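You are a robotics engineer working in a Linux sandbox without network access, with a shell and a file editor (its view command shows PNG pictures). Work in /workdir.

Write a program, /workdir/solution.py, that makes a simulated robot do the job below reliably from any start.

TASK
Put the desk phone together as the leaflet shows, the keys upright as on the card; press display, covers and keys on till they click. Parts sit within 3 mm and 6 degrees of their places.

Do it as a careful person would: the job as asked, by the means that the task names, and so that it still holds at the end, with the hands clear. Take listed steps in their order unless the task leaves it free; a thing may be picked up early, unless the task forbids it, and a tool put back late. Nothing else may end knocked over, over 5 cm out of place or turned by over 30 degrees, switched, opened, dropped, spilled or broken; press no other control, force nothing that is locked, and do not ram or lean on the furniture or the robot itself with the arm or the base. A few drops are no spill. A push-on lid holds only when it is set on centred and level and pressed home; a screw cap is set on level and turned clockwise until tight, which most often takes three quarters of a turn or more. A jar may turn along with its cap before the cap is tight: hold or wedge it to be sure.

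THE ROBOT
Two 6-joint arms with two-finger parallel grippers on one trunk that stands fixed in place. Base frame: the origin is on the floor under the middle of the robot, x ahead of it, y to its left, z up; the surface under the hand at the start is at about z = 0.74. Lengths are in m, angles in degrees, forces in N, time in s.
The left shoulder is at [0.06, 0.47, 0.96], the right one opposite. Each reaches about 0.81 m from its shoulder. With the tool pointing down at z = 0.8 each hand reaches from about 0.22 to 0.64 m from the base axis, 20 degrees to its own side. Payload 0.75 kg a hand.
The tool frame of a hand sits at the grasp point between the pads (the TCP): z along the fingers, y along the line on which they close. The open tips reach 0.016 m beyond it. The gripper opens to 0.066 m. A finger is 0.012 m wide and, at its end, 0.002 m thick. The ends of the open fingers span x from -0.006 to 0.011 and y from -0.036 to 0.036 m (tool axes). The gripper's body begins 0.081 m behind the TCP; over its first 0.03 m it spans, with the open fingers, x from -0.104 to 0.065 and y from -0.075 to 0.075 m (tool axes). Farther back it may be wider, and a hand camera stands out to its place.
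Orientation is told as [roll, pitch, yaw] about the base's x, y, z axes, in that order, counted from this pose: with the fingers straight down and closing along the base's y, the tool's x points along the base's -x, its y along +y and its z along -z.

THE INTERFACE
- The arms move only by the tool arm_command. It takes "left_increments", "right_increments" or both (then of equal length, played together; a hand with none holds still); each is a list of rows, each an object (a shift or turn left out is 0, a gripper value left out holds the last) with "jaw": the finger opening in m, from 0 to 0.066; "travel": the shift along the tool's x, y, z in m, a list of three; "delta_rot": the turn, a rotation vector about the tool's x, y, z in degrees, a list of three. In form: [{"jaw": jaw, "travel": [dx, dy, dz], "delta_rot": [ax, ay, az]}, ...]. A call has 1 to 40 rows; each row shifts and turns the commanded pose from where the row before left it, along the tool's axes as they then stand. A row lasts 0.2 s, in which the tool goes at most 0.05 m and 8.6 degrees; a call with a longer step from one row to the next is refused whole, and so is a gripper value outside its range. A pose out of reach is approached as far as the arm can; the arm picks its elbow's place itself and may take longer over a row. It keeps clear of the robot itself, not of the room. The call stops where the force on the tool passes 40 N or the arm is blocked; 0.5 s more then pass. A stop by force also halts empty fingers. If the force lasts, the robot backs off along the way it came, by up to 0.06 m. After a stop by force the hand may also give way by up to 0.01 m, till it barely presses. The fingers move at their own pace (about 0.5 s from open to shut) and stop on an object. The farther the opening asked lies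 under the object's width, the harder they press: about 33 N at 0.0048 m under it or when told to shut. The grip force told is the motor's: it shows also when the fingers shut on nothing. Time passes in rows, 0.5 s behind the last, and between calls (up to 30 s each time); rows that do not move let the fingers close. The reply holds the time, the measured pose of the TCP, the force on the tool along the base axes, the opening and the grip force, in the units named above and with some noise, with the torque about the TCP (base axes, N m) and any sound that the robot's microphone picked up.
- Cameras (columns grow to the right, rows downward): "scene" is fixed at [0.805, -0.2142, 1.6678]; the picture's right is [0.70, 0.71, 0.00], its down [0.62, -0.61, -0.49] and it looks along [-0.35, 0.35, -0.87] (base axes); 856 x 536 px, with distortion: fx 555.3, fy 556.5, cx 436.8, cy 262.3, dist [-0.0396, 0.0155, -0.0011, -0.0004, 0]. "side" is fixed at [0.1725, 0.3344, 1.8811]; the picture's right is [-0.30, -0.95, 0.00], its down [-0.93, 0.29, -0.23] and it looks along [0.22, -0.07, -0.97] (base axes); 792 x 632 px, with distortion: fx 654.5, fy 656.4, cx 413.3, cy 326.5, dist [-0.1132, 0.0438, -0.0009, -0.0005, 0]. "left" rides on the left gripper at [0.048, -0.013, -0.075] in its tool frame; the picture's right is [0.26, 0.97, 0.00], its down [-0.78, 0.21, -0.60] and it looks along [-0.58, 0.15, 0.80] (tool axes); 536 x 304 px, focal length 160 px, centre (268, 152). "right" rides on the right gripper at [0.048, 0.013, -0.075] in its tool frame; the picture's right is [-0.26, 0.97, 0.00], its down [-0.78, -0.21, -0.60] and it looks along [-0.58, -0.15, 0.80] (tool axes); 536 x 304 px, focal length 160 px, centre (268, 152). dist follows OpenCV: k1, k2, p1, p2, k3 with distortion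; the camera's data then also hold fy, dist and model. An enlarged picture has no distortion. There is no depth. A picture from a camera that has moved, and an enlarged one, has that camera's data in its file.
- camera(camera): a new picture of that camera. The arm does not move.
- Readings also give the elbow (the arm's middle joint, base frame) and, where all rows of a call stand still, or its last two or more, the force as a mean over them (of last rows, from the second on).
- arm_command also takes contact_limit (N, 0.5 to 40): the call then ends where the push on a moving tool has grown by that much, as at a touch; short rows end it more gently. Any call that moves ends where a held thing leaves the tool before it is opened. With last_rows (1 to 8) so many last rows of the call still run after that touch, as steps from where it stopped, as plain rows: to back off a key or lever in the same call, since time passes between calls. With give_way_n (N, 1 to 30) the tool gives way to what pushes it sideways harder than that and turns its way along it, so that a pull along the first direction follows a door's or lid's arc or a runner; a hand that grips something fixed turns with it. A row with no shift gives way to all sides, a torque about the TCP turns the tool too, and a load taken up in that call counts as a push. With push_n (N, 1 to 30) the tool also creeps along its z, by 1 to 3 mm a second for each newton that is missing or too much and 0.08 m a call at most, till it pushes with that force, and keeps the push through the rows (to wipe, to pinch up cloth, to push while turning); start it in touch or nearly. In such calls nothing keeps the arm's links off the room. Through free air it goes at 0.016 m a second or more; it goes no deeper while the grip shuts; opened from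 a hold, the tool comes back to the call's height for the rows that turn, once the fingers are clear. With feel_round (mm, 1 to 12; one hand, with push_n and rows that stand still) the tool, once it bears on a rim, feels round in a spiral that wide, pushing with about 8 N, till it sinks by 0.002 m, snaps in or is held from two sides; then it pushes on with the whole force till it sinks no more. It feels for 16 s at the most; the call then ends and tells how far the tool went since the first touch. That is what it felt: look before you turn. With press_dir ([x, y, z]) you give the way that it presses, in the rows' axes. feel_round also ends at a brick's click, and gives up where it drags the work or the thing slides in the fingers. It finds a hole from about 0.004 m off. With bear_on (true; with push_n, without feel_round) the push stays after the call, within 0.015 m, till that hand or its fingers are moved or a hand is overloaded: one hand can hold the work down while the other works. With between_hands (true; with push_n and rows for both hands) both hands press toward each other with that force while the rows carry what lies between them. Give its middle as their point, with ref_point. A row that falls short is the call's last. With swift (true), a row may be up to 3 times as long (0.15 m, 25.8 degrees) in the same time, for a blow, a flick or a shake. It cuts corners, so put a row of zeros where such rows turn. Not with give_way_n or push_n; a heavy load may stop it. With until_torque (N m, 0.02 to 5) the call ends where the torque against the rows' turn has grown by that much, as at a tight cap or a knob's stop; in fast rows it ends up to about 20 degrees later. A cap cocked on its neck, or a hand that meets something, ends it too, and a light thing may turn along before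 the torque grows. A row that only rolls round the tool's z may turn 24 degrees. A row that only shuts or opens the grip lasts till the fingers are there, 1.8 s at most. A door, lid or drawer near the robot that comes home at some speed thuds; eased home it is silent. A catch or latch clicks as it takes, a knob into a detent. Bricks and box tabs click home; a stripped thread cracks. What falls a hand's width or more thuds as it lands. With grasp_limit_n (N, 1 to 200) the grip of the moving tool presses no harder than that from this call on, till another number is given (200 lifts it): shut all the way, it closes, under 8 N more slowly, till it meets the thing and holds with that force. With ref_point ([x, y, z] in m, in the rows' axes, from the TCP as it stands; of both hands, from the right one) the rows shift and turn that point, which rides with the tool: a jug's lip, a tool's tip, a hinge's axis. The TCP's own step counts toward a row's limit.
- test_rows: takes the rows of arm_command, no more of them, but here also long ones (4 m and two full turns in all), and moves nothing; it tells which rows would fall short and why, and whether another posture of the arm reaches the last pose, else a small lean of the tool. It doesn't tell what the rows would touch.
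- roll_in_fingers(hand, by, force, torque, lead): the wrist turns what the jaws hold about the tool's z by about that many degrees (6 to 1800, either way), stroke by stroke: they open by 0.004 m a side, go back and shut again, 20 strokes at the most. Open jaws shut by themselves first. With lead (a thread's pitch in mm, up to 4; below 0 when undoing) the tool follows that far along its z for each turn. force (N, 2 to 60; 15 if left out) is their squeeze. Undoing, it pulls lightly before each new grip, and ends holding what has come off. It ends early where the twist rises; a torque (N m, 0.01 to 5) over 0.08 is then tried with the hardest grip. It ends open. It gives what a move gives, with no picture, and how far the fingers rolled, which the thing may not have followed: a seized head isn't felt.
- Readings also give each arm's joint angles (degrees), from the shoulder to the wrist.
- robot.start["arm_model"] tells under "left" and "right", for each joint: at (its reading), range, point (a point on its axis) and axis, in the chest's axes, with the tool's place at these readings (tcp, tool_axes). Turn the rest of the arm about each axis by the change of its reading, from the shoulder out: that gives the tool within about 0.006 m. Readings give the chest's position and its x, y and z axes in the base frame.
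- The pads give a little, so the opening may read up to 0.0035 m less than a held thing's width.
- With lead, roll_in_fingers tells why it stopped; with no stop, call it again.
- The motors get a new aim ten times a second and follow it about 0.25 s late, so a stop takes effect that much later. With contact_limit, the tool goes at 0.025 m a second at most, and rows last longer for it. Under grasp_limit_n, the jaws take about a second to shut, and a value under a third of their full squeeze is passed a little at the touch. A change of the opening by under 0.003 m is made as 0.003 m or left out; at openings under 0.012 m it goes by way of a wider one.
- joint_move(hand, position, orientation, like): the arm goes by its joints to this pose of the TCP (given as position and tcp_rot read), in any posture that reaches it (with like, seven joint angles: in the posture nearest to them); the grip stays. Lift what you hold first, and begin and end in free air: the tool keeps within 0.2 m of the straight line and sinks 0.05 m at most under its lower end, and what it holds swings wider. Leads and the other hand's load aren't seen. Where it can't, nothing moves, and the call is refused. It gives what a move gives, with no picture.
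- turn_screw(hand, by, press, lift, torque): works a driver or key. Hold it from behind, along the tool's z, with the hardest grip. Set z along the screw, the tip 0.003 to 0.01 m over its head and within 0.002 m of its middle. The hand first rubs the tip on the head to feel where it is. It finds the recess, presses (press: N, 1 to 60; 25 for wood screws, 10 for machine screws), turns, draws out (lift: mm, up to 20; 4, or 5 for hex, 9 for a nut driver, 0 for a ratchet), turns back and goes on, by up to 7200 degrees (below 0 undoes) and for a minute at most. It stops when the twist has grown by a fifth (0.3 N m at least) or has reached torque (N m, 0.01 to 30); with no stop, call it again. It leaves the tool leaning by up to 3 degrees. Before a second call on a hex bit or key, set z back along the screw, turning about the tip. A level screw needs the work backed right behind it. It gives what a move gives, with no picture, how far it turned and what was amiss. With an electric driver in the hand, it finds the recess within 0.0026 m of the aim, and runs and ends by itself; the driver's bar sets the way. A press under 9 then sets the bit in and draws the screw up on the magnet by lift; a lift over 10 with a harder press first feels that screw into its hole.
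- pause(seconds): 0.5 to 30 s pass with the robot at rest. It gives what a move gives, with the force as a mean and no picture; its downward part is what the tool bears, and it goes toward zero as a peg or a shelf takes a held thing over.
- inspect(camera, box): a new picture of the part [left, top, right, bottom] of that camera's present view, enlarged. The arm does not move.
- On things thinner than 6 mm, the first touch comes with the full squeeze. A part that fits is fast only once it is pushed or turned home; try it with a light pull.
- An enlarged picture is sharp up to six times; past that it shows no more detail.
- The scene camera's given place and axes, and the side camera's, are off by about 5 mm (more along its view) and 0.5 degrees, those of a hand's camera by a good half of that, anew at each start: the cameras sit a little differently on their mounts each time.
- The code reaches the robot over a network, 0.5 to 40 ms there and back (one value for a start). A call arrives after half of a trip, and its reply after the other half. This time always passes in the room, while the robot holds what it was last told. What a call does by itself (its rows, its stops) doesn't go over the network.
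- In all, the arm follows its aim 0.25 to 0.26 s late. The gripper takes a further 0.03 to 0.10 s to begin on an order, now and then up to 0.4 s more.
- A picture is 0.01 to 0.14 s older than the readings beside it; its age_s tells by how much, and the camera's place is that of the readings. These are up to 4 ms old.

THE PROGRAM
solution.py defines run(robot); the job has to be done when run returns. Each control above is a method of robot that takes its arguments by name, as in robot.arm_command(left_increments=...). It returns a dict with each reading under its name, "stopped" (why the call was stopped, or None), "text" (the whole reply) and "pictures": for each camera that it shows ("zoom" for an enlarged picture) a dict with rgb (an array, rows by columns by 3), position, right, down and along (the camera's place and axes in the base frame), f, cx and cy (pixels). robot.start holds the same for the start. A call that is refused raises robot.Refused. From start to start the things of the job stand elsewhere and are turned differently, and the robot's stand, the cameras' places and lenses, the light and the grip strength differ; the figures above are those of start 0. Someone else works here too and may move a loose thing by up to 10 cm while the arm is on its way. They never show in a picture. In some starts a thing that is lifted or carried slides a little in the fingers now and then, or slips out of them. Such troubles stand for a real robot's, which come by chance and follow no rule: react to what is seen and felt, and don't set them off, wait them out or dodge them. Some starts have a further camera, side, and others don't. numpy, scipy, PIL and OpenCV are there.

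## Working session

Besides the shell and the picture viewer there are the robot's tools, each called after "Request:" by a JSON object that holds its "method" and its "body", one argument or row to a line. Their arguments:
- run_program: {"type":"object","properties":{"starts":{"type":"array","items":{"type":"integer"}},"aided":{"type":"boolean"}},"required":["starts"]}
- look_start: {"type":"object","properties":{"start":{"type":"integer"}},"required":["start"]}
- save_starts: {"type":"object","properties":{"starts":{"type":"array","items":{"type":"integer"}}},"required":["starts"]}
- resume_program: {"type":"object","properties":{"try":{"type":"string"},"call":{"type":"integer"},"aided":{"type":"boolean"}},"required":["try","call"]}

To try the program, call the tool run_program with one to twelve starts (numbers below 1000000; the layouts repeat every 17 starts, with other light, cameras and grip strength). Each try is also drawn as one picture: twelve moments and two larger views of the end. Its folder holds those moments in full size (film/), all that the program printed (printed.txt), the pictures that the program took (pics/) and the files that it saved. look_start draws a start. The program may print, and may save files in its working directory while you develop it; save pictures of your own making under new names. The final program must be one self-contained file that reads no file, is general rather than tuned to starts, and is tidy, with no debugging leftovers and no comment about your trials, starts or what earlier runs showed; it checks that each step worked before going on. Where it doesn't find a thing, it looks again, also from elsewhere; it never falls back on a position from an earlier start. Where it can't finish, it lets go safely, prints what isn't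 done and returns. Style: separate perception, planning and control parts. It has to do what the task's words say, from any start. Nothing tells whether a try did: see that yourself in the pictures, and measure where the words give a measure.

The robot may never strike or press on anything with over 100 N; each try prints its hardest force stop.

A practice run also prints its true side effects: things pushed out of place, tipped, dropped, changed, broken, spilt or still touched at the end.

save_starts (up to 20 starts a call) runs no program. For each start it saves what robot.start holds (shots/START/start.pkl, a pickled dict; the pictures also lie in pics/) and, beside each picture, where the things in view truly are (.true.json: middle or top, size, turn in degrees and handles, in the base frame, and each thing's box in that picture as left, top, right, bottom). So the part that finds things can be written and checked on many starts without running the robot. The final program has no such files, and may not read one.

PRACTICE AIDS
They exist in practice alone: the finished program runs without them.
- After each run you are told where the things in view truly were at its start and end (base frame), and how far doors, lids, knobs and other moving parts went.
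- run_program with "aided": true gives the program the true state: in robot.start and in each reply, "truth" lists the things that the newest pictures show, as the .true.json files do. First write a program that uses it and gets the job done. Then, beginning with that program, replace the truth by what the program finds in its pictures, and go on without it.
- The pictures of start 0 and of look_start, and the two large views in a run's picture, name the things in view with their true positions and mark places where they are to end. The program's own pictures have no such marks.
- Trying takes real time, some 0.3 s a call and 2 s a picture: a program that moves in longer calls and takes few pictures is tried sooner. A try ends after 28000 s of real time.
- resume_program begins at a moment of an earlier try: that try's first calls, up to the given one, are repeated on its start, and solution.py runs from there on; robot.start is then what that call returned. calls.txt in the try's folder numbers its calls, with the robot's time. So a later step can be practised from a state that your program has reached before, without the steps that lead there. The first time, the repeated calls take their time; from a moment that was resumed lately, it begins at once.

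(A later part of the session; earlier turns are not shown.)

```bash
cd /workdir; cat src/c_parts.py src/d_fit.py
```

```text
def stem_place(column, row):
    """Middle of a key stem on the board; row 0 lies next to the display."""
    return np.array([-12 + 26.0 * (column - 1), -32 + 23.0 * (1.5 - row)])


TUB = Shape([
    box((210, 180), (0.5, 24), soft=1, foot=0.3, step=HUE, hollows=(
        box((52.6, 174.8), (3, 25), (-76.1, 0), soft=1, step=LIT),
        box((146.8, 174.8), (3, 25), (29, 0), soft=1, step=LIT))),
    *[box((129.5, 4.5), (3, 8), (29, y), foot=0, weight=0.6, step=LIT) for y in (75, 12, -32, -75)],
    cylinder(46.5, (3, 9.5), (-76, -28), foot=0, step=LIT,
             hollows=(cylinder(39, (0, 20), (-76, -28), foot=0, step=LIT),)),
    box((28.5, 22.5), (3, 10.7), (-76, 20), foot=0, step=LIT,
        hollows=(box((23, 17), (0, 20), (-76, 20), foot=0, step=LIT),)),
], spacing=3)
BOARD = Shape([
    box((145, 173), (0, 1.6), foot=0.3),
    box((77, 91), (1.6, 14.1), (-12, -32), soft=0.3, foot=0),
    *[box((8, 5), (14.1, 22.6), stem_place(c, r), soft=1, foot=0) for c in range(3) for r in range(4)],
    box((30, 7), (1.6, 8.4), (0, 55), soft=1, foot=0),
    box((22, 50), (1.6, 13.4), (52, -10), soft=0.4, foot=0),
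    box((14, 14), (1.6, 3.4), (52, -58), foot=0),
], spacing=3)
KEYPAD_COVER = Shape([
    box((152, 180), (5, 13), soft=0.8, foot=0.5, step=LIT, hollows=(
        box((99.1, 39.1), (0, 14), (0, 55), soft=0.8, step=LIT),
        box((80.4, 94), (0, 14), (-12.1, -31.9), soft=0.8, step=LIT)))], spacing=3)
CRADLE_COVER = Shape([
    box((58, 180), (5, 18), soft=1.2, foot=0.5, step=HUE, hollows=(
        box((47.4, 49.6), (9, 19), (0, 58.1), soft=1.2, step=LIT),
        box((47.4, 37.5), (9, 19), (0, -64), soft=1.2, step=LIT),
        box((16.5, 11.3), (0, 19), (0, 20), soft=1.2, step=LIT)))],
    [box((35.6, 2.2), (0, 18), (0, -2.35 - 5 * i), weight=0.3) for i in range(8)])
DISPLAY = Shape([box((96, 36), (0, 20), soft=1, foot=0.5)], [box((86, 27), (0, 20.2))], 2)
PLUNGER = Shape([box((22, 16), (0, 12), soft=1, foot=0.5),
                 box((14, 9), (12, 35), soft=1.4, foot=0)], spacing=1.2)
SPEAKER = Shape([cylinder(38, (0, 17), soft=1.4, foot=0.5)],
                [cylinder(32.8, (0, 17.2)), cylinder(10.5, (0, 17.2), weight=0.5)], 1.5)
KEY = Shape([box((19, 16), (0, 15), soft=1, foot=0.5)], spacing=0.9)
HANDSET = Shape([box((46, 47), (0, 25.5), (0, 58.5), soft=4, foot=0.5),
                 box((46, 36), (0, 25.5), (0, -64), soft=4, foot=0.5),
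                 box((36, 157), (19, 35), soft=3.5, foot=0.5)])


# ======================================================================================
# Perception
# ======================================================================================

class View:
    """A picture without distortion, and its camera's pose in the frame that fits work in."""

    def __init__(self, picture, camera=None):
        self.rgb = picture["rgb"]
        self.f, self.centre = picture["f"], np.array([picture["cx"], picture["cy"]]) - 0.5
        self.size = np.array(self.rgb.shape[1::-1])
        self.camera = camera_pose(picture) if camera is None else camera
        self.covered = np.zeros(self.rgb.shape[:2], bool)
        self.maps, self._tones = None, {}

    @property
    def eye(self):
        return self.camera[:3, 3]

    def pixels(self, points):
        local = (points - self.eye) @ self.camera[:3, :3]
        return self.f * local[..., :2] / np.maximum(local[..., 2:], 1e-3) + self.centre

    def rays(self, pixels):
        flat = (np.asarray(pixels, float) - self.centre) / self.f
        return np.concatenate([flat, np.ones_like(flat[..., :1])], -1) @ self.camera[:3, :3].T

    def on_level(self, pixels, z):
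        rays = self.rays(pixels)
        return self.eye + rays * ((z - self.eye[2]) / np.minimum(rays[..., 2:], -1e-3))

    def shows(self, pixels, margin=2):
        inside = ((pixels >= margin) & (pixels <= self.size - 1 - margin)).all(-1)
        column, row = np.moveaxis(np.clip(pixels, 0, self.size - 1).round().astype(int), -1, 0)
        return inside & ~self.covered[row, column]

    def tones(self, blur):
        """The picture on a scale where a step means the same in light and in shade."""
        if blur not in self._tones:
            smooth = cv2.GaussianBlur(self.rgb.astype(np.float32), (0, 0), blur)
            self._tones[blur] = np.log(smooth + np.float32(40))
        return self._tones[blur]


def camera_pose(picture):
    axes = np.array([picture["right"], picture["down"], picture["along"]], float).T
    return pose(1000 * np.array(picture["position"]), Rotation.from_matrix(axes).as_matrix())


def sample(image, pixels):
    pixels = np.asarray(pixels, np.float32)
    return cv2.remap(image, pixels[..., 0], pixels[..., 1], cv2.INTER_LINEAR,
                     borderMode=cv2.BORDER_REPLICATE)


def visible_edges(view, bodies, screens=()):
    """Edge samples of (shape, pose) bodies that neither they nor the screens hide."""
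    found = []
    for number, (shape, frame) in enumerate(bodies):
        points, probes, weight, step = shape.edges_from(carry(inverse(frame), view.eye))
        points, probes = carry(frame, points), carry(frame, probes)
        keep = np.flatnonzero((weight > 0) & view.shows(view.pixels(points)))
        for other, place in (*bodies, *screens):
            back = inverse(place)
            keep = keep[~other.hides(carry(back, view.eye), carry(back, probes[keep]))]
        found.append((points[keep], shape.along[keep] @ frame[:3, :3].T, weight[keep], step[keep],
                      np.c_[np.full(len(keep), number), keep]))
    return [np.concatenate(column) for column in zip(*found)]


def across_edges(view, points, along):
    """Pixels of edge samples, and unit steps along and across the edge in the picture."""
    pixels = view.pixels(points)
    tangent = unit(view.pixels(points + 0.2 * along) - pixels)
    return pixels, tangent, tangent[:, ::-1] * (1, -1)


def steps_across(view, pixels, tangent, normal, kinds, reach):
    """The four clearest colour steps across each sample: their offsets and strengths."""
    stride = 0.5 if reach <= 4 else 1.0
    offsets = np.arange(-reach - 2 * stride, reach + 2.1 * stride, stride)
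    line = pixels[:, None] + offsets[None, :, None] * normal[:, None]
    tones = view.tones(0.8 if reach <= 8 else 1.3)
    profile = sum(sample(tones, line + k * tangent[:, None]) for k in (-3, -1.5, 0, 1.5, 3)) / 5
    change = (profile[:, 2:] - profile[:, :-2]) / (2 * stride)
    grey = change.mean(-1, keepdims=True)
    slope = np.select([kinds[:, None] == HUE, kinds[:, None] == LIT],
                      [3 * norm(change - grey), 2.5 * np.maximum(grey[..., 0], 0)], norm(change))
    before, here, after = slope[:, :-2], slope[:, 1:-1], slope[:, 2:]
    peak = np.where((here > before) & (here >= after) & view.shows(line[:, 2:-2], 1), here, 0)
    best = np.argsort(-peak, 1)[:, :4]
    before, here, after, peak = (np.take_along_axis(v, best, 1) for v in (before, here, after, peak))
    fine = 0.5 * (before - after) / np.minimum(before - 2 * here + after, -1e-9)
    strength = peak**2 / (peak**2 + 0.05**2) * (0.25 + 0.75 * peak / (peak.max(1, keepdims=True) + 1e-9))
    return offsets[2:-2][best] + np.clip(fine, -0.5, 0.5) * stride, strength


def nearest_step(offsets, strength, moved, sigma):
    """Residual to the step that each sample most likely belongs to, and the trust in it."""
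    miss = offsets - moved[:, None]
    like = strength * np.exp(-0.5 * (miss / sigma) ** 2)
    total = like.sum(1)
    return (like * miss).sum(1) / (total + 1e-9), total / (total + 0.15)


def pixel_slopes(view, points, normal, pivot):
    """How far a sample moves across its edge for a shift, and for a turn about the pivot."""
    local = (points - view.eye) @ view.camera[:3, :3]
    slope = np.c_[normal, -(normal * local[:, :2]).sum(1) / local[:, 2]] * (view.f / local[:, 2:])
    slope = slope @ view.camera[:3, :3].T
    return np.c_[slope, np.cross(points - pivot, slope)]


@dataclass
class Fit:
    """The rigid motion that lays bodies onto their pictures, and how well it does."""
    motion: np.ndarray
    support: float = 0.0  # share of the visible edge samples that found their edge
    samples: float = 0.0
    information: np.ndarray = field(default_factory=lambda: np.zeros((6, 6)))


def spread(shift, turn_degrees, axes=np.eye(3)):
    """Covariance of a motion about its pivot, from standard deviations along given axes."""
    both = np.kron(np.eye(2), axes[:3, :3])
    sigma = np.r_[np.broadcast_to(shift, 3), np.broadcast_to(turn_degrees, 3) * DEG]
    return both @ np.diag(sigma**2) @ both.T


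def motion_from(step, pivot):
    return shifted(turned_about(pivot, step[3:]), step[:3])


def step_from(motion, pivot):
    return np.r_[carry(motion, pivot) - pivot, rot_vector(motion)]


def refine(views, bodies, pivot, prior, screens=(), start=np.eye(4), reaches=(9, 5, 3)):
    """Pulls the bodies' edges onto the pictures' nearest steps, ever more narrowly."""
    fit, stiffness = Fit(start), np.linalg.inv(prior)
    for reach in reaches:
        moved = [(shape, fit.motion @ frame) for shape, frame in bodies]
        centre, found = carry(fit.motion, pivot), []
        for view in views:
            points, along, weight, kinds, _ = visible_edges(view, moved, screens)
            if len(points):
                pixels, tangent, normal = across_edges(view, points, along)
                found.append((*steps_across(view, pixels, tangent, normal, kinds, reach),
                              pixel_slopes(view, points, normal, centre), weight))
        if not found:
            return Fit(fit.motion)
        offsets, strength, slopes, weight = (np.concatenate(column) for column in zip(*found))
        so_far, step = step_from(fit.motion, pivot), np.zeros(6)
        for sigma in np.geomspace(reach / 2, max(reach / 5, 0.8), 5):
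            miss, trust = nearest_step(offsets, strength, slopes @ step, sigma)
            weighted = slopes.T * (trust * weight / (6 * sigma**2))
            information = weighted @ slopes
            step += np.linalg.solve(information + stiffness, weighted @ miss - stiffness @ (so_far + step))
        fit = Fit(motion_from(step, centre) @ fit.motion, trust @ weight / weight.sum(),
                  weight.sum(), information)
    return fit


def edge_maps(view):
    """For eight directions, how clearly a step runs through each pixel; and wider spreads."""
    tones = view.tones(1.0)
    gx, gy = cv2.Sobel(tones, -1, 1, 0, scale=1 / 8), cv2.Sobel(tones, -1, 0, 1, scale=1 / 8)
    xx, xy, yy = (cv2.transform(v, np.ones((1, 3))) for v in (gx * gx, gx * gy, gy * gy))
    power = np.sqrt((xx - yy) ** 2 + 4 * xy**2)
    clear = power / (power + np.float32(0.035**2))
    blind = view.covered.copy()
    blind[[0, -1]], blind[:, [0, -1]] = True, True
    cosine, sine = (xx - yy) / (power + 1e-9), 2 * xy / (power + 1e-9)
    maps = {1: [], 2: [], 4: []}
    for angle in np.arange(8) * np.pi / 4:
        layer = clear * np.maximum(2 * (cosine * np.float32(np.cos(angle)) + sine * np.float32(np.sin(angle))) - 1, 0)
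        layer[blind] = 0
        for level, stack in maps.items():
            if level > 1:
                layer = cv2.dilate(layer, np.ones((3, 3), np.uint8))[::2, ::2]
            stack.append(cv2.GaussianBlur(layer, (0, 0), 1.0))
    for level, stack in maps.items():
        maps[level] = np.array(stack)
        maps[level][:, blind[::level, ::level]] = 0.2
    return maps


def search(view, bodies, pivot, prior, screens=(), keep=3):
    """The likeliest motions within a wide prior, by trying many and narrowing down."""
    points, along, weight, *_ = visible_edges(view, bodies, screens)
    if len(points) < 12:
        return []
    chosen = np.searchsorted(np.cumsum(weight), (np.arange(120) + 0.5) / 120 * weight.sum())
    points, along = points[chosen], along[chosen]
    normal = across_edges(view, points, along)[2]
    slopes = pixel_slopes(view, points, normal, pivot)
    stiffness, random = np.linalg.inv(prior), np.random.default_rng(0)
    if view.maps is None:
        view.maps = edge_maps(view)
    ends = np.vstack([points, points + along]).T.astype(np.float32) - pivot[:, None].astype(np.float32)

    def scores(steps, level):
        turns = view.camera[:3, :3].T @ Rotation.from_rotvec(steps[:, 3:]).as_matrix()
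        shifts = (pivot + steps[:, :3] - view.eye) @ view.camera[:3, :3]
        local = turns.astype(np.float32) @ ends + shifts[:, :, None].astype(np.float32)
        scale = np.float32(view.f) / np.maximum(local[:, 2], 1)
        (u, u2), (v, v2) = (np.split(local[:, i] * scale + np.float32(view.centre[i]), 2, 1) for i in (0, 1))
        direction = (np.arctan2(u - u2, v2 - v) * (8 / np.pi) + 16.5).astype(int) % 8
        maps = view.maps[level]
        row = np.clip(v / level + 0.5, 0, maps.shape[1] - 1).astype(int)
        column = np.clip(u / level + 0.5, 0, maps.shape[2] - 1).astype(int)
        return maps[direction, row, column].mean(1) - 0.004 * ((steps @ stiffness) * steps).sum(1)

    def apart(steps, count, pixels):
        images, picked = steps @ slopes.T, []
        left = np.ones(len(steps), bool)
        while left.any() and len(picked) < count:
            picked.append(left.argmax())
            left &= ((images - images[picked[-1]]) ** 2).mean(1) > pixels**2
        return steps[picked]

    steps = random.multivariate_normal(np.zeros(6), 1.4 * prior, 2500)
    for level, jitter, parents in ((4, 7, 30), (4, 4, 24), (2, 3, 16), (2, 2, 10), (1, 1.2, 6)):
        steps = apart(steps[np.argsort(-scores(steps, level))[:300]], parents, jitter)
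        near = np.linalg.inv(3 * stiffness + 4 * slopes.T @ slopes / len(slopes) / jitter**2)
        children = np.repeat(steps, 50, 0) + random.multivariate_normal(np.zeros(6), near, 50 * len(steps))
        steps = np.vstack([steps, children])
    steps = apart(steps[np.argsort(-scores(steps, 1))], keep, 3)
    return [motion_from(step, pivot) for step in steps]


def locate(views, bodies, pivot, prior, screens=()):
    """Searches the first view widely, then refines the best guesses on all views."""
    starts = search(views[0], bodies, pivot, prior, screens)
    fits = [refine(views, bodies, pivot, prior, screens, start, (6, 3)) for start in starts]
    if not fits:
        return Fit(np.eye(4))
    best = max(fits, key=lambda fit: fit.support)
    return refine(views, bodies, pivot, prior, screens, best.motion, (4, 3))
```

```bash
cd /workdir; cat src/e_hand.py src/f_detect.py src/g_control.py
```

```text
class Fingers:
    """The two wedge-shaped fingers in the tool frame, at a given opening."""

    TIP = np.array([4.0, 0.0, 15.3])  # middle of the line between the fingertips
    # Points are (x, distance outward of the tip's inner edge, z).
    LINES = (((8.82, 1.57, 15.57), (14.61, 15.26, -14.43), 25),
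             ((-0.74, -0.18, 14.8), (-18.78, 4.9, -35.2), 30),
             ((0.26, -0.18, 14.8), (7.82, 0.08, 15.57), 14),
             ((9.4, 0.38, 12.57), (16.53, 4.14, -24.43), 12))
    # Convex pieces as rows of (x, z, inner face, outer face): blade, knuckle and root.
    PIECES = (((8.9, 15.6, 0, 1.5), (-0.8, 14.9, -0.2, 1.5), (19.5, -39, 5.5, 26.5),
               (-25.5, -53, 6.6, 28), (-23, -60, 7, 28), (20, -60, 7, 28)),
              tuple((20 + 8.7 * np.cos(a), -51 + 8.7 * np.sin(a), 6, 27.5) for a in np.arange(12) * np.pi / 6),
              ((20.5, -59, 7, 29), (-22, -59, 7, 29), (-22, -85, 7, 36), (17, -80, 7, 36)))

    def __init__(self, gap):
        def both(points):
            return [(np.array(points, float) + (0, gap / 2, 0)) * (1, side, 1) for side in (1, -1)]

        lines = [(a, b, count) for *ends, count in self.LINES for a, b in both(ends)]
        self.points = np.vstack([a + np.outer((np.arange(n) + 0.5) / n, b - a) for a, b, n in lines])
        self.along = np.vstack([np.tile(unit(b - a), (n, 1)) for a, b, n in lines])
        self.pieces = [hull for piece in self.PIECES
                       for hull in both([(x, y, z) for x, z, *faces in piece for y in faces])]

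    def edges_from(self, eye):
        return self.points, self.points, np.ones(len(self.points)), np.full(len(self.points), ANY)

    def hides(self, eye, points):
        return np.zeros(len(points), bool)

    def cover(self, view, tool):
        mask = np.zeros(view.covered.shape, np.uint8)
        for hull in self.pieces:
            pixels = np.clip(view.pixels(carry(tool, hull)), -20000, 20000)
            cv2.fillConvexPoly(mask, cv2.convexHull(pixels.round().astype(np.int32)), 1)
        width = 3 + 2 * round(view.f / 350)
        view.covered = cv2.dilate(mask, np.ones((width, width), np.uint8)) > 0


class Hand:
    """Where an arm's tool and camera truly are for given motor readings."""

    ERROR_SPREAD = np.r_[np.array([1, 0.5, 0.7, 2.5, 1.5, 4]) * DEG, 1.5, 1.5, 1.2]

    def __init__(self, side):
        sign = 1 if side == "left" else -1
        self.kinematics = Kinematics((60, 470 * sign, 960))
        along = unit(np.array([-0.5767, 0.1528 * sign, 0.8025]))
        right = unit(np.cross(along, UP))
        self.told_mount = pose((48.1, -12.9 * sign, -75), np.c_[right, np.cross(along, right), along])
        self.mount = self.told_mount
        self.errors = np.zeros(9)  # joint offsets, then a shift of the shoulder

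    def tool(self, q, errors=None):
        errors = self.errors if errors is None else errors
        return shifted(self.kinematics.tool(q + errors[:6]), errors[6:])

    def joints(self, tool):
        return self.kinematics.joints(shifted(tool, -self.errors[6:])) - self.errors[:6]

    def room(self, tool):
        return self.kinematics.room(self.joints(tool))

    def aimed(self, eye, target, back):
        """The tool's pose that shows a target clear of the fingers, its camera's side to the back."""
        z = unit(np.subtract(target, eye))
        x = unit(back - z * (z @ back))
        turn = np.c_[x, np.cross(z, x), z] @ rot_y(12 * DEG)
        return pose(eye - turn @ self.mount[:3, 3], turn)

    def told_tool(self, picture):
        return camera_pose(picture) @ inverse(self.told_mount)

    def view(self, picture, gap):
        q = self.kinematics.joints(self.told_tool(picture))
        view = View(picture, self.tool(q) @ self.mount)
        view.joints, view.tool = q, self.tool(q)
        Fingers(gap).cover(view, view.tool)
        return view

    def find_mount(self, pictures, gap):
        """Learns how the camera sits from where the fingers show in its pictures."""
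        views = [View(picture, self.told_mount) for picture in pictures]
        fit = locate(views, [(Fingers(gap), np.eye(4))], self.told_mount[:3, 3], spread(3, 0.25))
        if fit.support > 0.5:
            self.mount = inverse(fit.motion) @ self.told_mount
        return fit.support > 0.5


@dataclass
class Sighting:
    """A landmark's pose in a hand's camera, and a matrix that whitens errors against it."""
    hand: Hand
    joints: np.ndarray
    seen: np.ndarray
    whiten: np.ndarray

    @classmethod
    def of(cls, hand, view, found, information):
        """The information is that of a motion about the landmark's origin, in base axes."""
        axes = np.kron(np.eye(2), found[:3, :3])
        lever = np.eye(6)
        lever[:3, 3:] = -np.cross(np.eye(3), found[:3, 3] - view.eye)
        noise = np.linalg.inv(information + 1e-9 * np.eye(6)) + lever @ spread(0.3, 0.12) @ lever.T
        whiten = np.linalg.inv(np.linalg.cholesky(axes.T @ noise @ axes))
        return cls(hand, view.joints, inverse(view.camera) @ found, whiten)

    def miss(self, errors, landmark):
        off = inverse(self.hand.tool(self.joints, errors) @ self.hand.mount @ self.seen) @ landmark
        return self.whiten @ np.r_[off[:3, 3], cv2.Rodrigues(off[:3, :3])[0][:, 0]]


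def calibrate(sightings, landmark):
    """Sets the hands' errors so that all sightings agree on one landmark that lies level."""
    hands = list({id(s.hand): s.hand for s in sightings}.values())

    def placed(x):
        return flat_pose(x[0], x[1], landmark[2, 3], x[2])

    def misses(x):
        errors = x[3:].reshape(-1, 9) * Hand.ERROR_SPREAD
        each = [s.miss(errors[hands.index(s.hand)], placed(x)) for s in sightings]
        return np.concatenate([x[3:]] + [miss / (1 + miss @ miss / 12) ** 0.25 for miss in each])

    start = np.r_[landmark[:2, 3], yaw_of(landmark), np.ravel([h.errors / Hand.ERROR_SPREAD for h in hands])]
    x = least_squares(misses, start, x_scale="jac", max_nfev=25).x
    for hand, errors in zip(hands, x[3:].reshape(-1, 9)):
        hand.errors = errors * Hand.ERROR_SPREAD
    return placed(x)


def tints(view, pixels):
    """Lightness, blueness and greenness at pixels, on a scale of ratios."""
    r, g, b = np.moveaxis(np.log(sample(view.rgb, pixels) + np.float32(15)), -1, 0)
    return np.stack([(r + g + b) / 3, b - r, g - (r + b) / 2], -1)


class TableMap:
    """The table from above, merged from many views: where it is bare, and what tints lie on it."""

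    CELL = 3.0
    LOW, HIGH = np.array([180.0, -620.0]), np.array([860.0, 900.0])

    def __init__(self, views):
        x, y = np.meshgrid(*(np.arange(a, b, self.CELL) for a, b in zip(self.LOW, self.HIGH)), indexing="ij")
        self.places = np.stack([x, y, np.full_like(x, TABLE + 8)], -1)
        total, bare, tint = np.zeros(x.shape) + 1e-9, np.zeros(x.shape), np.zeros(self.places.shape)
        for view in views:
            pixels, steep = view.pixels(self.places), unit(view.eye - self.places)[..., 2]
            weight = view.shows(pixels) * (steep > 0.5) * steep**8
            seen = tints(view, pixels)
            near = seen[weight > 0.03]
            if len(near) < 300:
                continue
            blue = near[:, 1] - 2 * np.abs(near[:, 2] - np.median(near[:, 2]))
            seen -= np.median(near[blue > np.percentile(blue, 95) - 0.13], 0)
            unlike = np.hypot(np.minimum(seen[..., 1], 0), 1.3 * seen[..., 2])
            total += weight
            bare += weight * np.clip((0.24 - unlike) / 0.1, 0, 1)
            tint += weight[..., None] * seen
        self.seen = total > 1e-3
        self.taken = np.clip((0.6 - bare / total) / 0.45, 0, 1).astype(np.float32)
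        self.tint = (tint / total[..., None]).astype(np.float32)
        self.claimed = np.zeros(x.shape, bool)

    def under(self, shape, frame, margin):
        local = carry(inverse(frame), self.places)[..., :2]
        return (np.abs(local - shape.middle[:2]) <= (shape.high - shape.low)[:2] / 2 + margin).all(-1)

    def claim(self, shape, frame):
        self.claimed |= self.under(shape, frame, 4)

    def candidates(self, kind, count):
        """Poses at which an unclaimed patch has a part's footprint and tint, best first."""
        size = (kind.shape.high - kind.shape.low)[:2]
        steps = np.arange(-(half := int(norm(size) / 2 / self.CELL) + 5), half + 1) * self.CELL
        offsets = np.stack([*np.meshgrid(steps, steps, indexing="ij"), np.zeros((len(steps),) * 2)], -1)
        taken = np.where(self.claimed, 0, self.taken)
        layers = np.dstack([taken, self.tint * taken[..., None]])
        best, best_yaw = np.full(taken.shape, -1.0), np.zeros(taken.shape)
        for yaw in np.linspace(0, np.pi, int(max(size) / 6) + 1, False):
            local = offsets @ rot_z(yaw)
            beyond = (np.abs(local[..., :2]) - size / 2).max(-1)
            inside = (kind.shape.plan_distance(local) < -1.5).astype(np.float32)
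            around = ((beyond > 4) & (beyond < 11)).astype(np.float32)
            mean = cv2.filter2D(layers, -1, inside / inside.sum())
            tint = mean[..., 1:] / np.maximum(mean[..., :1], 0.1)
            unlike = norm((tint - kind.tint) * (0.6, 1, 1))
            score = mean[..., 0] - cv2.filter2D(taken, -1, around / around.sum()) - np.maximum(unlike - 0.2, 0)
            best_yaw, best = np.where(score > best, yaw, best_yaw), np.maximum(score, best)
        found = []
        while len(found) < count and best.max() > 0.25:
            cell = np.unravel_index(best.argmax(), best.shape)
            found.append(flat_pose(*self.places[cell][:2], TABLE, best_yaw[cell]))
            self.note = getattr(self, 'note', []) + [(best[cell], cell)]
            best[self.under(kind.shape, found[-1], min(size) / 2)] = -1
        return found


# ======================================================================================
# Control
# ======================================================================================

class Link:
    """The robot's calls, and the newest readings that they gave."""

    def __init__(self, robot):
        self.robot, self.readings = robot, robot.start

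    def call(self, name, **arguments):
        reply = getattr(self.robot, name)(**arguments)
        if "left_position" in reply:
            self.readings = reply
        return reply


class Arm:
    """Moves one arm in true coordinates, making up for its joints' friction."""

    OPEN = 66.0
    STILL = {"travel": [0, 0, 0]}
    LEAST_MOVE = np.array([0.04, 0.07, 0.1, 0.15, 0.12, 0.2]) * DEG

    def __init__(self, link, side):
        self.link, self.side, self.hand = link, side, Hand(side)
        self.lens = link.robot.start["pictures"][side]
        self.reading_bias = self.told_tool()[:3, 3] - self.hand.told_tool(self.lens)[:3, 3]
        self.aim = self.joints()  # what the motors were last told
        self.learnt_lag = np.zeros((2, 6))

    def reading(self, name):
        return self.link.readings[f"{self.side}_{name}"]

    def told_tool(self):
        turn = Rotation.from_euler("xyz", self.reading("tcp_rot"), degrees=True).as_matrix()
        return pose(1000 * np.array(self.reading("position")), turn @ FINGERS_DOWN)

    def joints(self):
        return self.hand.kinematics.joints(shifted(self.told_tool(), -self.reading_bias))

    def tool(self):
        return self.hand.tool(self.joints())

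    def gap(self):
        return 1000 * self.reading("finger_gap")

    def force(self):
        return np.array(self.link.readings.get(f"{self.side}_mean force", self.reading("contact_force")))

    # ---- pictures ----

    def picture(self, points=None, margin=0.0):
        """The whole view, or the part of it that holds the points and a margin round them."""
        if points is None:
            return self.link.call("camera", camera=self.side)["pictures"][self.side]
        whole = View(self.lens, self.tool() @ self.hand.mount)
        pixels = whole.pixels(points)
        border = margin * whole.f / norm(points - whole.eye).min()
        low, high = np.maximum(pixels.min(0) - border, 0), np.minimum(pixels.max(0) + border, whole.size)
        half = whole.size / 2 * np.clip(((high - low) / whole.size).max(), 1 / 6, 1)
        middle = np.clip((low + high) / 2, half, whole.size - half)
        frame = np.r_[middle - half, middle + half].round().astype(int)
        return self.link.call("inspect", camera=self.side, box=frame.tolist())["pictures"]["zoom"]

    def look(self, points=None, margin=0.0):
        picture = self.picture(points, margin)
        offset = self.told_tool()[:3, 3] - self.hand.told_tool(picture)[:3, 3]
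        self.reading_bias = self.reading_bias + 0.1 * np.clip(offset - self.reading_bias, -0.5, 0.5)
        return self.hand.view(picture, self.gap())

    # ---- motion ----

    def lag(self, q):
        """How far each joint trails its aim while its angle falls (row 0) or rises (row 1)."""
        load = (self.hand.kinematics.UPPER * np.sin(q[1]) + self.hand.kinematics.FORE * np.sin(q[1] + q[2]) - 450) / 100
        usual = np.array([[-0.2, -2.3 - 0.25 * load, -0.95 - 0.3 * load, -0.1, -0.15, -0.3],
                          [0.1, -0.1 - 0.2 * load, -0.05 - 0.05 * load, 0.15, 0.3, 0.25]])
        return usual * DEG + self.learnt_lag

    def play(self, aims, jaw=None, rest=0):
        """Sends joint aims as rows. Returns False if a stop cut them short."""
        rows, kinematics = [], self.hand.kinematics
        for aim in aims:
            before, after = kinematics.tool(self.aim), kinematics.tool(aim)
            distance, angle = gap_between(before, after)
            count = int(max(distance / 49, angle / (8.5 * DEG))) + 1
            shift, turn = (after - before)[:3, 3] / count, rot_vector(inverse(before) @ after) / count
            for i in range(count):
                axes = before[:3, :3] @ rot(i * turn)
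                rows.append({"travel": (shift @ axes / 1000).tolist(), "delta_rot": (turn / DEG).tolist()})
            self.aim = aim
        rows += [self.STILL] * max(rest, 0 if rows else 1)
        if jaw is not None:
            rows[0] = {**rows[0], "jaw": float(np.clip(jaw, 0, self.OPEN)) / 1000}
        for first in range(0, len(rows), 40):
            reply = self.link.call("arm_command", **{f"{self.side}_increments": rows[first:first + 40]})
            if reply["stopped"] or "out of reach" in reply["text"]:
                self.aim = self.joints()
                return False
        return True

    def jump(self, tool):
        """A move through free air that also sets the motors' aim to a known value."""
        aim = self.hand.joints(tool)
        told = self.hand.kinematics.tool(aim)
        angles = Rotation.from_matrix(told[:3, :3] @ FINGERS_DOWN).as_euler("xyz", degrees=True)
        self.link.call("joint_move", hand=self.side, position=(told[:3, 3] / 1000).tolist(), orientation=angles.tolist())
        self.aim = aim

    def follow(self, path, jaw=None, rest=0, extra=np.zeros(6)):
        """Leads the joints along a path; one that has next to no way to go is left alone."""
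        stands, aim, aims = self.joints(), self.aim, []
        rising, run = np.zeros(6, int), np.zeros(6)
        for q in path:
            moves = np.abs(q - stands) > self.LEAST_MOVE
            now = np.where(moves, q > stands, rising)
            run = np.where(now == rising, run, 0) + moves * np.abs(q - stands)
            rising, stands = now, np.where(moves, q, stands)
            aim = np.where(moves, q + self.lag(q)[rising, np.arange(6)] + extra, aim)
            aims.append(aim)
        if not self.play(aims, jaw, rest):
            return False
        miss = np.clip(stands - self.joints(), -0.5 * DEG, 0.5 * DEG)
        self.learnt_lag[rising, np.arange(6)] += 0.3 * miss * (run > 0.6 * DEG) * (self.force()[2] < 4)
        self.learnt_lag = np.clip(self.learnt_lag, -DEG, DEG)
        return True

    def line(self, start, end, stride):
        """Joint angles along a straight way of the tool."""
        distance, angle = gap_between(start, end)
        turn = rot_vector(inverse(start) @ end)
        shares = eased(max(distance / stride, angle / (7 * DEG)))
        return [self.hand.joints(pose(start[:3, 3] + s * (end - start)[:3, 3], start[:3, :3] @ rot(s * turn)))
                for s in shares]

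    def swing(self, start, end):
        """Joint angles along a way on which all joints turn evenly."""
        a, b = self.hand.joints(start), self.hand.joints(end)
        tools = [self.hand.tool(a + s * (b - a)) for s in np.linspace(0, 1, 7)]
        distance, angle = 6 * np.max([gap_between(p, q) for p, q in zip(tools, tools[1:])], 0)
        return [a + s * (b - a) for s in eased(max(distance / 42, angle / (7.5 * DEG)))]

    def move(self, *poses, stride=35, jaw=None, rest=0):
        """Goes through the poses: straight where the tool keeps its bearing, else by the joints."""
        path, here = [], self.tool()
        for there in poses:
            straight = gap_between(here, there)[1] < 15 * DEG
            path += self.line(here, there, stride) if straight else self.swing(here, there)
            here = there
        return self.follow(path, jaw, rest)

    def settle(self, target, tolerance=0.7, tries=4):
        """Small corrections till the fingertips are at the target. Returns the miss."""
        tip, goal, extra = Fingers.TIP, self.hand.joints(target), np.zeros(6)
        for attempt in range(tries + 1):
            miss = carry(self.tool(), tip) - carry(target, tip)
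            if attempt == tries or (norm(miss * (1, 1, 0.6)) < tolerance and gap_between(self.tool(), target)[1] < DEG):
                return miss
            before = self.joints()
            if not self.follow([goal], extra=extra):
                return miss
            stuck = np.abs(self.joints() - before) < 0.4 * np.abs(goal - before)
            extra = np.where(stuck, extra + np.clip(goal - self.joints(), -0.3 * DEG, 0.3 * DEG), 0)

    def grip(self, jaw):
        self.play([], jaw)
        return self.gap()


def eased(rows):
    """Shares of a way for that many rows at full pace, with a gentle start and end."""
    count = int(np.ceil(rows)) + 1
    pace = np.minimum(np.minimum(np.arange(count) + 0.6, (count - np.arange(count)) * 0.6 - 0.2), 1)
    return np.cumsum(pace) / pace.sum()
```

```bash
cd /workdir; cat dev/lib.py dev/sv.py; cat solution.py
```

```text
import os; os.environ["OMP_NUM_THREADS"]="1"; os.environ["OPENBLAS_NUM_THREADS"]="1"
import sys,pickle,glob,time
for _f in sorted(glob.glob('/workdir/src/*.py')): exec(compile(open(_f).read(),_f,'exec'))
cv2.setNumThreads(1)
np.set_printoptions(precision=2,suppress=True,linewidth=220)
_s=open('/workdir/dev/geofit.py').read(); exec(_s[_s.index('def draw'):_s.index('def bundle')])
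def truthT(t): return flat_pose(t['centre'][0]*1000,t['centre'][1]*1000,740,t['yaw']*DEG)
def truthC(t,shape): return flat_pose(*(np.array(t['centre'])*1000-[0,0,shape.middle[2]]),t['yaw']*DEG)
SH={'phone tub':TUB,'circuit board':BOARD,'keypad cover':KEYPAD_COVER,'cradle cover':CRADLE_COVER,'phone display':DISPLAY,'hook plunger':PLUNGER,'phone speaker':SPEAKER,'spare handset':HANDSET}
def down(x,y,z,yaw=0): return pose((x,y,z),rot_z(yaw*DEG)@FINGERS_DOWN)
class Rec:
    def __init__(s,robot): s.r=robot; s.start=robot.start; s.Refused=robot.Refused; s.log=[]; s.truth={t['name']:t for t in robot.start.get('truth',[])}
    def __getattr__(s,n):
        def f(**k):
            out=getattr(s.r,n)(**k)
            s.log.append((n,k,{a:b for a,b in out.items() if a not in('pictures','truth')}))
            s.truth.update({t['name']:t for t in out.get('truth',[])})
            for l in out['text'].split('\n'):
                if any(w in l.lower() for w in('sound','heard','click','thud','stopped','out of reach')): print('   [%d]'%len(s.log),l[:130])
            return out
        return f
    def save(s): pickle.dump(s.log,open('log.pkl','wb'))
def aimed(eye,target,up,hand):
    """tool pose whose camera is at eye and sees target in the clear part"""
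    z=unit(np.array(target)-eye); x=unit(np.array(up)-z*(z@up)); R=np.c_[x,np.cross(z,x),z]@rot_y(14*DEG)
    return pose(eye-R@hand.mount[:3,3],R)
def quick_cal(L,R,board):
    S=[]
    
    for arm in (L,R):
        pics=[arm.picture(),arm.picture(carry(arm.tool(),Fingers(66).points[np.abs(Fingers(66).points[:,2]-5)<12]),6)]
        ok=arm.hand.find_mount(pics,arm.gap())
    b=board[:3,3]
    for arm,eyes in((L,[(b+(-40,0,230),(-1,0,0)),(b+(0,30,160),(-.3,1,0)),(b+(0,-30,160),(-.3,-1,0)),((460,330,1020),(-1,0,0)),((300,280,960),(-.5,0,1)),((400,650,1020),(-1,.5,0))]),
                    (R,[((330,-60,1080),(0,0,1)),((420,30,1020),(0,0,1)),((520,-150,1060),(0,0,1)),((300,-250,1100),(.5,0,1)),((330,60,950),(-.5,0,1))])):
        for i,(eye,up) in enumerate(eyes):
            P=aimed(np.array(eye,float),b,np.array(up,float),arm.hand)
            if arm.hand.kinematics.room(arm.hand.joints(P))<5*DEG: print('skip',i); continue
            arm.move(P,rest=1)
            v=arm.look(carry(board,BOARD.corners),60 if i==0 else 25)
            piv=v.tool[:3,3]; fit=locate([v],[(BOARD,board)],piv,spread(7,3.5) if i==0 else spread(5,1.5))
            found=fit.motion@board; fit=refine([v],[(BOARD,found)],found[:3,3],spread(10,3),reaches=(4,3,3)); found=fit.motion@found
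            if fit.support>.55:
                S.append(Sighting.of(arm.hand,v,found,fit.information)); board=calibrate(S,board)
            else: print('poor',arm.side,i,fit.support)
        print(arm.side,arm.hand.errors[:6]/DEG,arm.hand.errors[6:],'miss',np.array([norm(s.miss(s.hand.errors,board)) for s in S if s.hand is arm.hand]))
        arm.move(down(250,650 if arm is L else -400,1000))
    return board

def begin(robot):
    rb=Rec(robot); link=Link(rb); L=Arm(link,'left'); R=Arm(link,'right')
    R.jump(down(250,-400,1000)); L.jump(down(250,650,1000))
    for c in('scene','side'):
        try: link.call('camera',camera=c)
        except robot.Refused: pass
    B=truthT(rb.truth['circuit board']); B2=quick_cal(L,R,B); print('board',B2[:3,3]-B[:3,3],(yaw_of(B2)-yaw_of(B))/DEG)
    return rb,link,L,R
def grasp_pose(place,yaw,lean=0):
    Rg=rot_z(yaw*DEG)@FINGERS_DOWN@rot_y(lean*DEG); return pose(np.array(place)-Rg@Fingers.TIP,Rg)
def room(arm,T): return arm.hand.kinematics.room(arm.hand.joints(T))/DEG
def roll(arm,T): return abs(arm.hand.joints(T)[5])/DEG
def see(arm,shape,T,prior,margin=10,bodies=None,screens=(),points=None):
    v=arm.look(carry(T,shape.corners) if points is None else points,margin); f=locate([v],bodies or [(shape,T)],carry(T,shape.middle),prior,screens); return f.motion@T,f,v
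def pick(arm,shape,T,G,width,squeeze=6,clear=8):
    P=T@G; arm.move(shifted(arm.tool(),(0,0,max(0,860-arm.tool()[2,3]))),pose((*P[:2,3],860),P[:3,:3]),shifted(P,(0,0,45)),jaw=66)
    T,f,v=see(arm,shape,T,spread((5,5,1.5),(.4,.4,3)),15); P=T@G
    arm.move(shifted(P,(0,0,22)),jaw=min(66,width+2*clear)); m=arm.settle(shifted(P,(0,0,22)),1.2,2); arm.move(P,stride=12); m1=arm.tool()[:3,3]-P[:3,3]; m2=arm.settle(P,1,2)
    held=inverse(arm.tool())@T
    g=arm.grip(max(width-squeeze,0)); print('pick fit %.2f'%f.support,'hover',m,'down',m1,m2,'gap',g,'force',arm.reading('finger_force'))
    return held,T

def checkpoint(name,rb,L,R,**more):
    st={a.side:dict(hand=a.hand,lens=a.lens,reading_bias=a.reading_bias,aim=a.aim,learnt_lag=a.learnt_lag) for a in(L,R)}
    pickle.dump(dict(arms=st,truth=rb.truth,more=more,calls=rb.base+len(rb.log),readings={k:v for k,v in L.link.readings.items() if k not in('pictures',)}),open(name+'.ck','wb')); print('== checkpoint',name,'call',rb.base+len(rb.log))
def restore(robot,path):
    d=pickle.load(open(path,'rb')); rb=Rec(robot); rb.truth=d['truth']; rb.base=d['calls']; link=Link(rb); link.readings=d['readings']; out=[]
    for s in('left','right'):
        a=Arm.__new__(Arm); a.link,a.side=link,s; a.__dict__.update(d['arms'][s]); out.append(a)
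    return rb,link,*out,d['more']
Rec.base=0
def rel(rb,n,m='phone tub'):
    a,b=rb.truth[n],rb.truth[m]; p=carry(inverse(truthT(b)),np.array(a['centre'])*1000)
    return f"{n}: {p} yaw {wrap((a['yaw']-b['yaw'])*DEG)/DEG:.1f} tilt {a.get('tilt')} z {a.get('z_range',a.get('z'))}"
def see_held(arm,shape,held,prior=None,view=None,screens=(),points=None,margin=8):
    v=view or arm.look(carry(arm.tool()@held,shape.corners) if points is None else points,margin)
    f=locate([v],[(shape,v.tool@held)],carry(v.tool,Fingers.TIP),spread((1.2,.7,1.2),(1,2,1),v.tool) if prior is None else prior,screens); h2=inverse(v.tool)@f.motion@v.tool@held
    st=step_from(h2@inverse(held),Fingers.TIP); print('held %.2f'%f.support,st[:3],st[3:]/DEG); return h2,v
def off(T,goal):
    st=step_from(inverse(goal)@T,np.zeros(3)); return f'{st[:3]} {st[3:]/DEG}'
STIFF=np.array([300,330,200,100,100,50.])*1000
def jac(arm,q,point):
    T=arm.hand.tool(q); p=carry(T,point); return np.array([step_from(arm.hand.tool(q+1e-5*e)@inverse(T),p)/1e-5 for e in np.eye(6)]).T
def push(arm,F,point=None,rows=2,rest=2):
    q=arm.joints(); d=jac(arm,q,Fingers.TIP if point is None else point)[:3].T@np.array(F,float)/STIFF; a=arm.aim
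    return arm.play([a+d*(i+1)/rows for i in range(rows)],rest=rest)
from lib import *
def load(s,run='014'):
    V,truth=pickle.load(open(f'runs/{run}_start{s}/survey.pkl','rb')); out=[]
    for side,rgb,f,c,cam,cov,q in V:
        v=View(dict(rgb=rgb,f=f,cx=c[0]+.5,cy=c[1]+.5),cam); v.covered=cov; v.side=side; out.append(v)
    return out,truth
import sys; sys.path.insert(0,'/workdir/dev')
from lib import *
def sweep(arm,ys):
    out=[]
    for i,y in enumerate(ys):
        for x in (260,390,520,650)[::1 if i%2==0 else -1]:
            eye=np.array([min(max(x-40,260),470+.1*(x-520)),y,1040.]); P=arm.hand.aimed(eye,(x,y,740),np.array([-1,.27*(1 if arm.side=='left' else -1),0.]))
            if arm.hand.room(P)<3*DEG: print('skip',x,y); continue
            arm.move(P,rest=1); v=arm.look(); out.append((arm.side,v.rgb,v.f,v.centre,v.camera,v.covered,v.joints))
    return out
def run(robot):
    rb,link,L,R=begin(robot); checkpoint('cal',rb,L,R)
    V=sweep(L,(680,430,180)); L.move(down(250,650,1000)); V+=sweep(R,(-320,-70)); R.move(down(250,-400,1000))
    for c in('scene','side'):
        try: link.call('camera',camera=c)
        except robot.Refused: pass
    pickle.dump((V,rb.truth),open('survey.pkl','wb')); rb.save(); print(' '*1500)
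```

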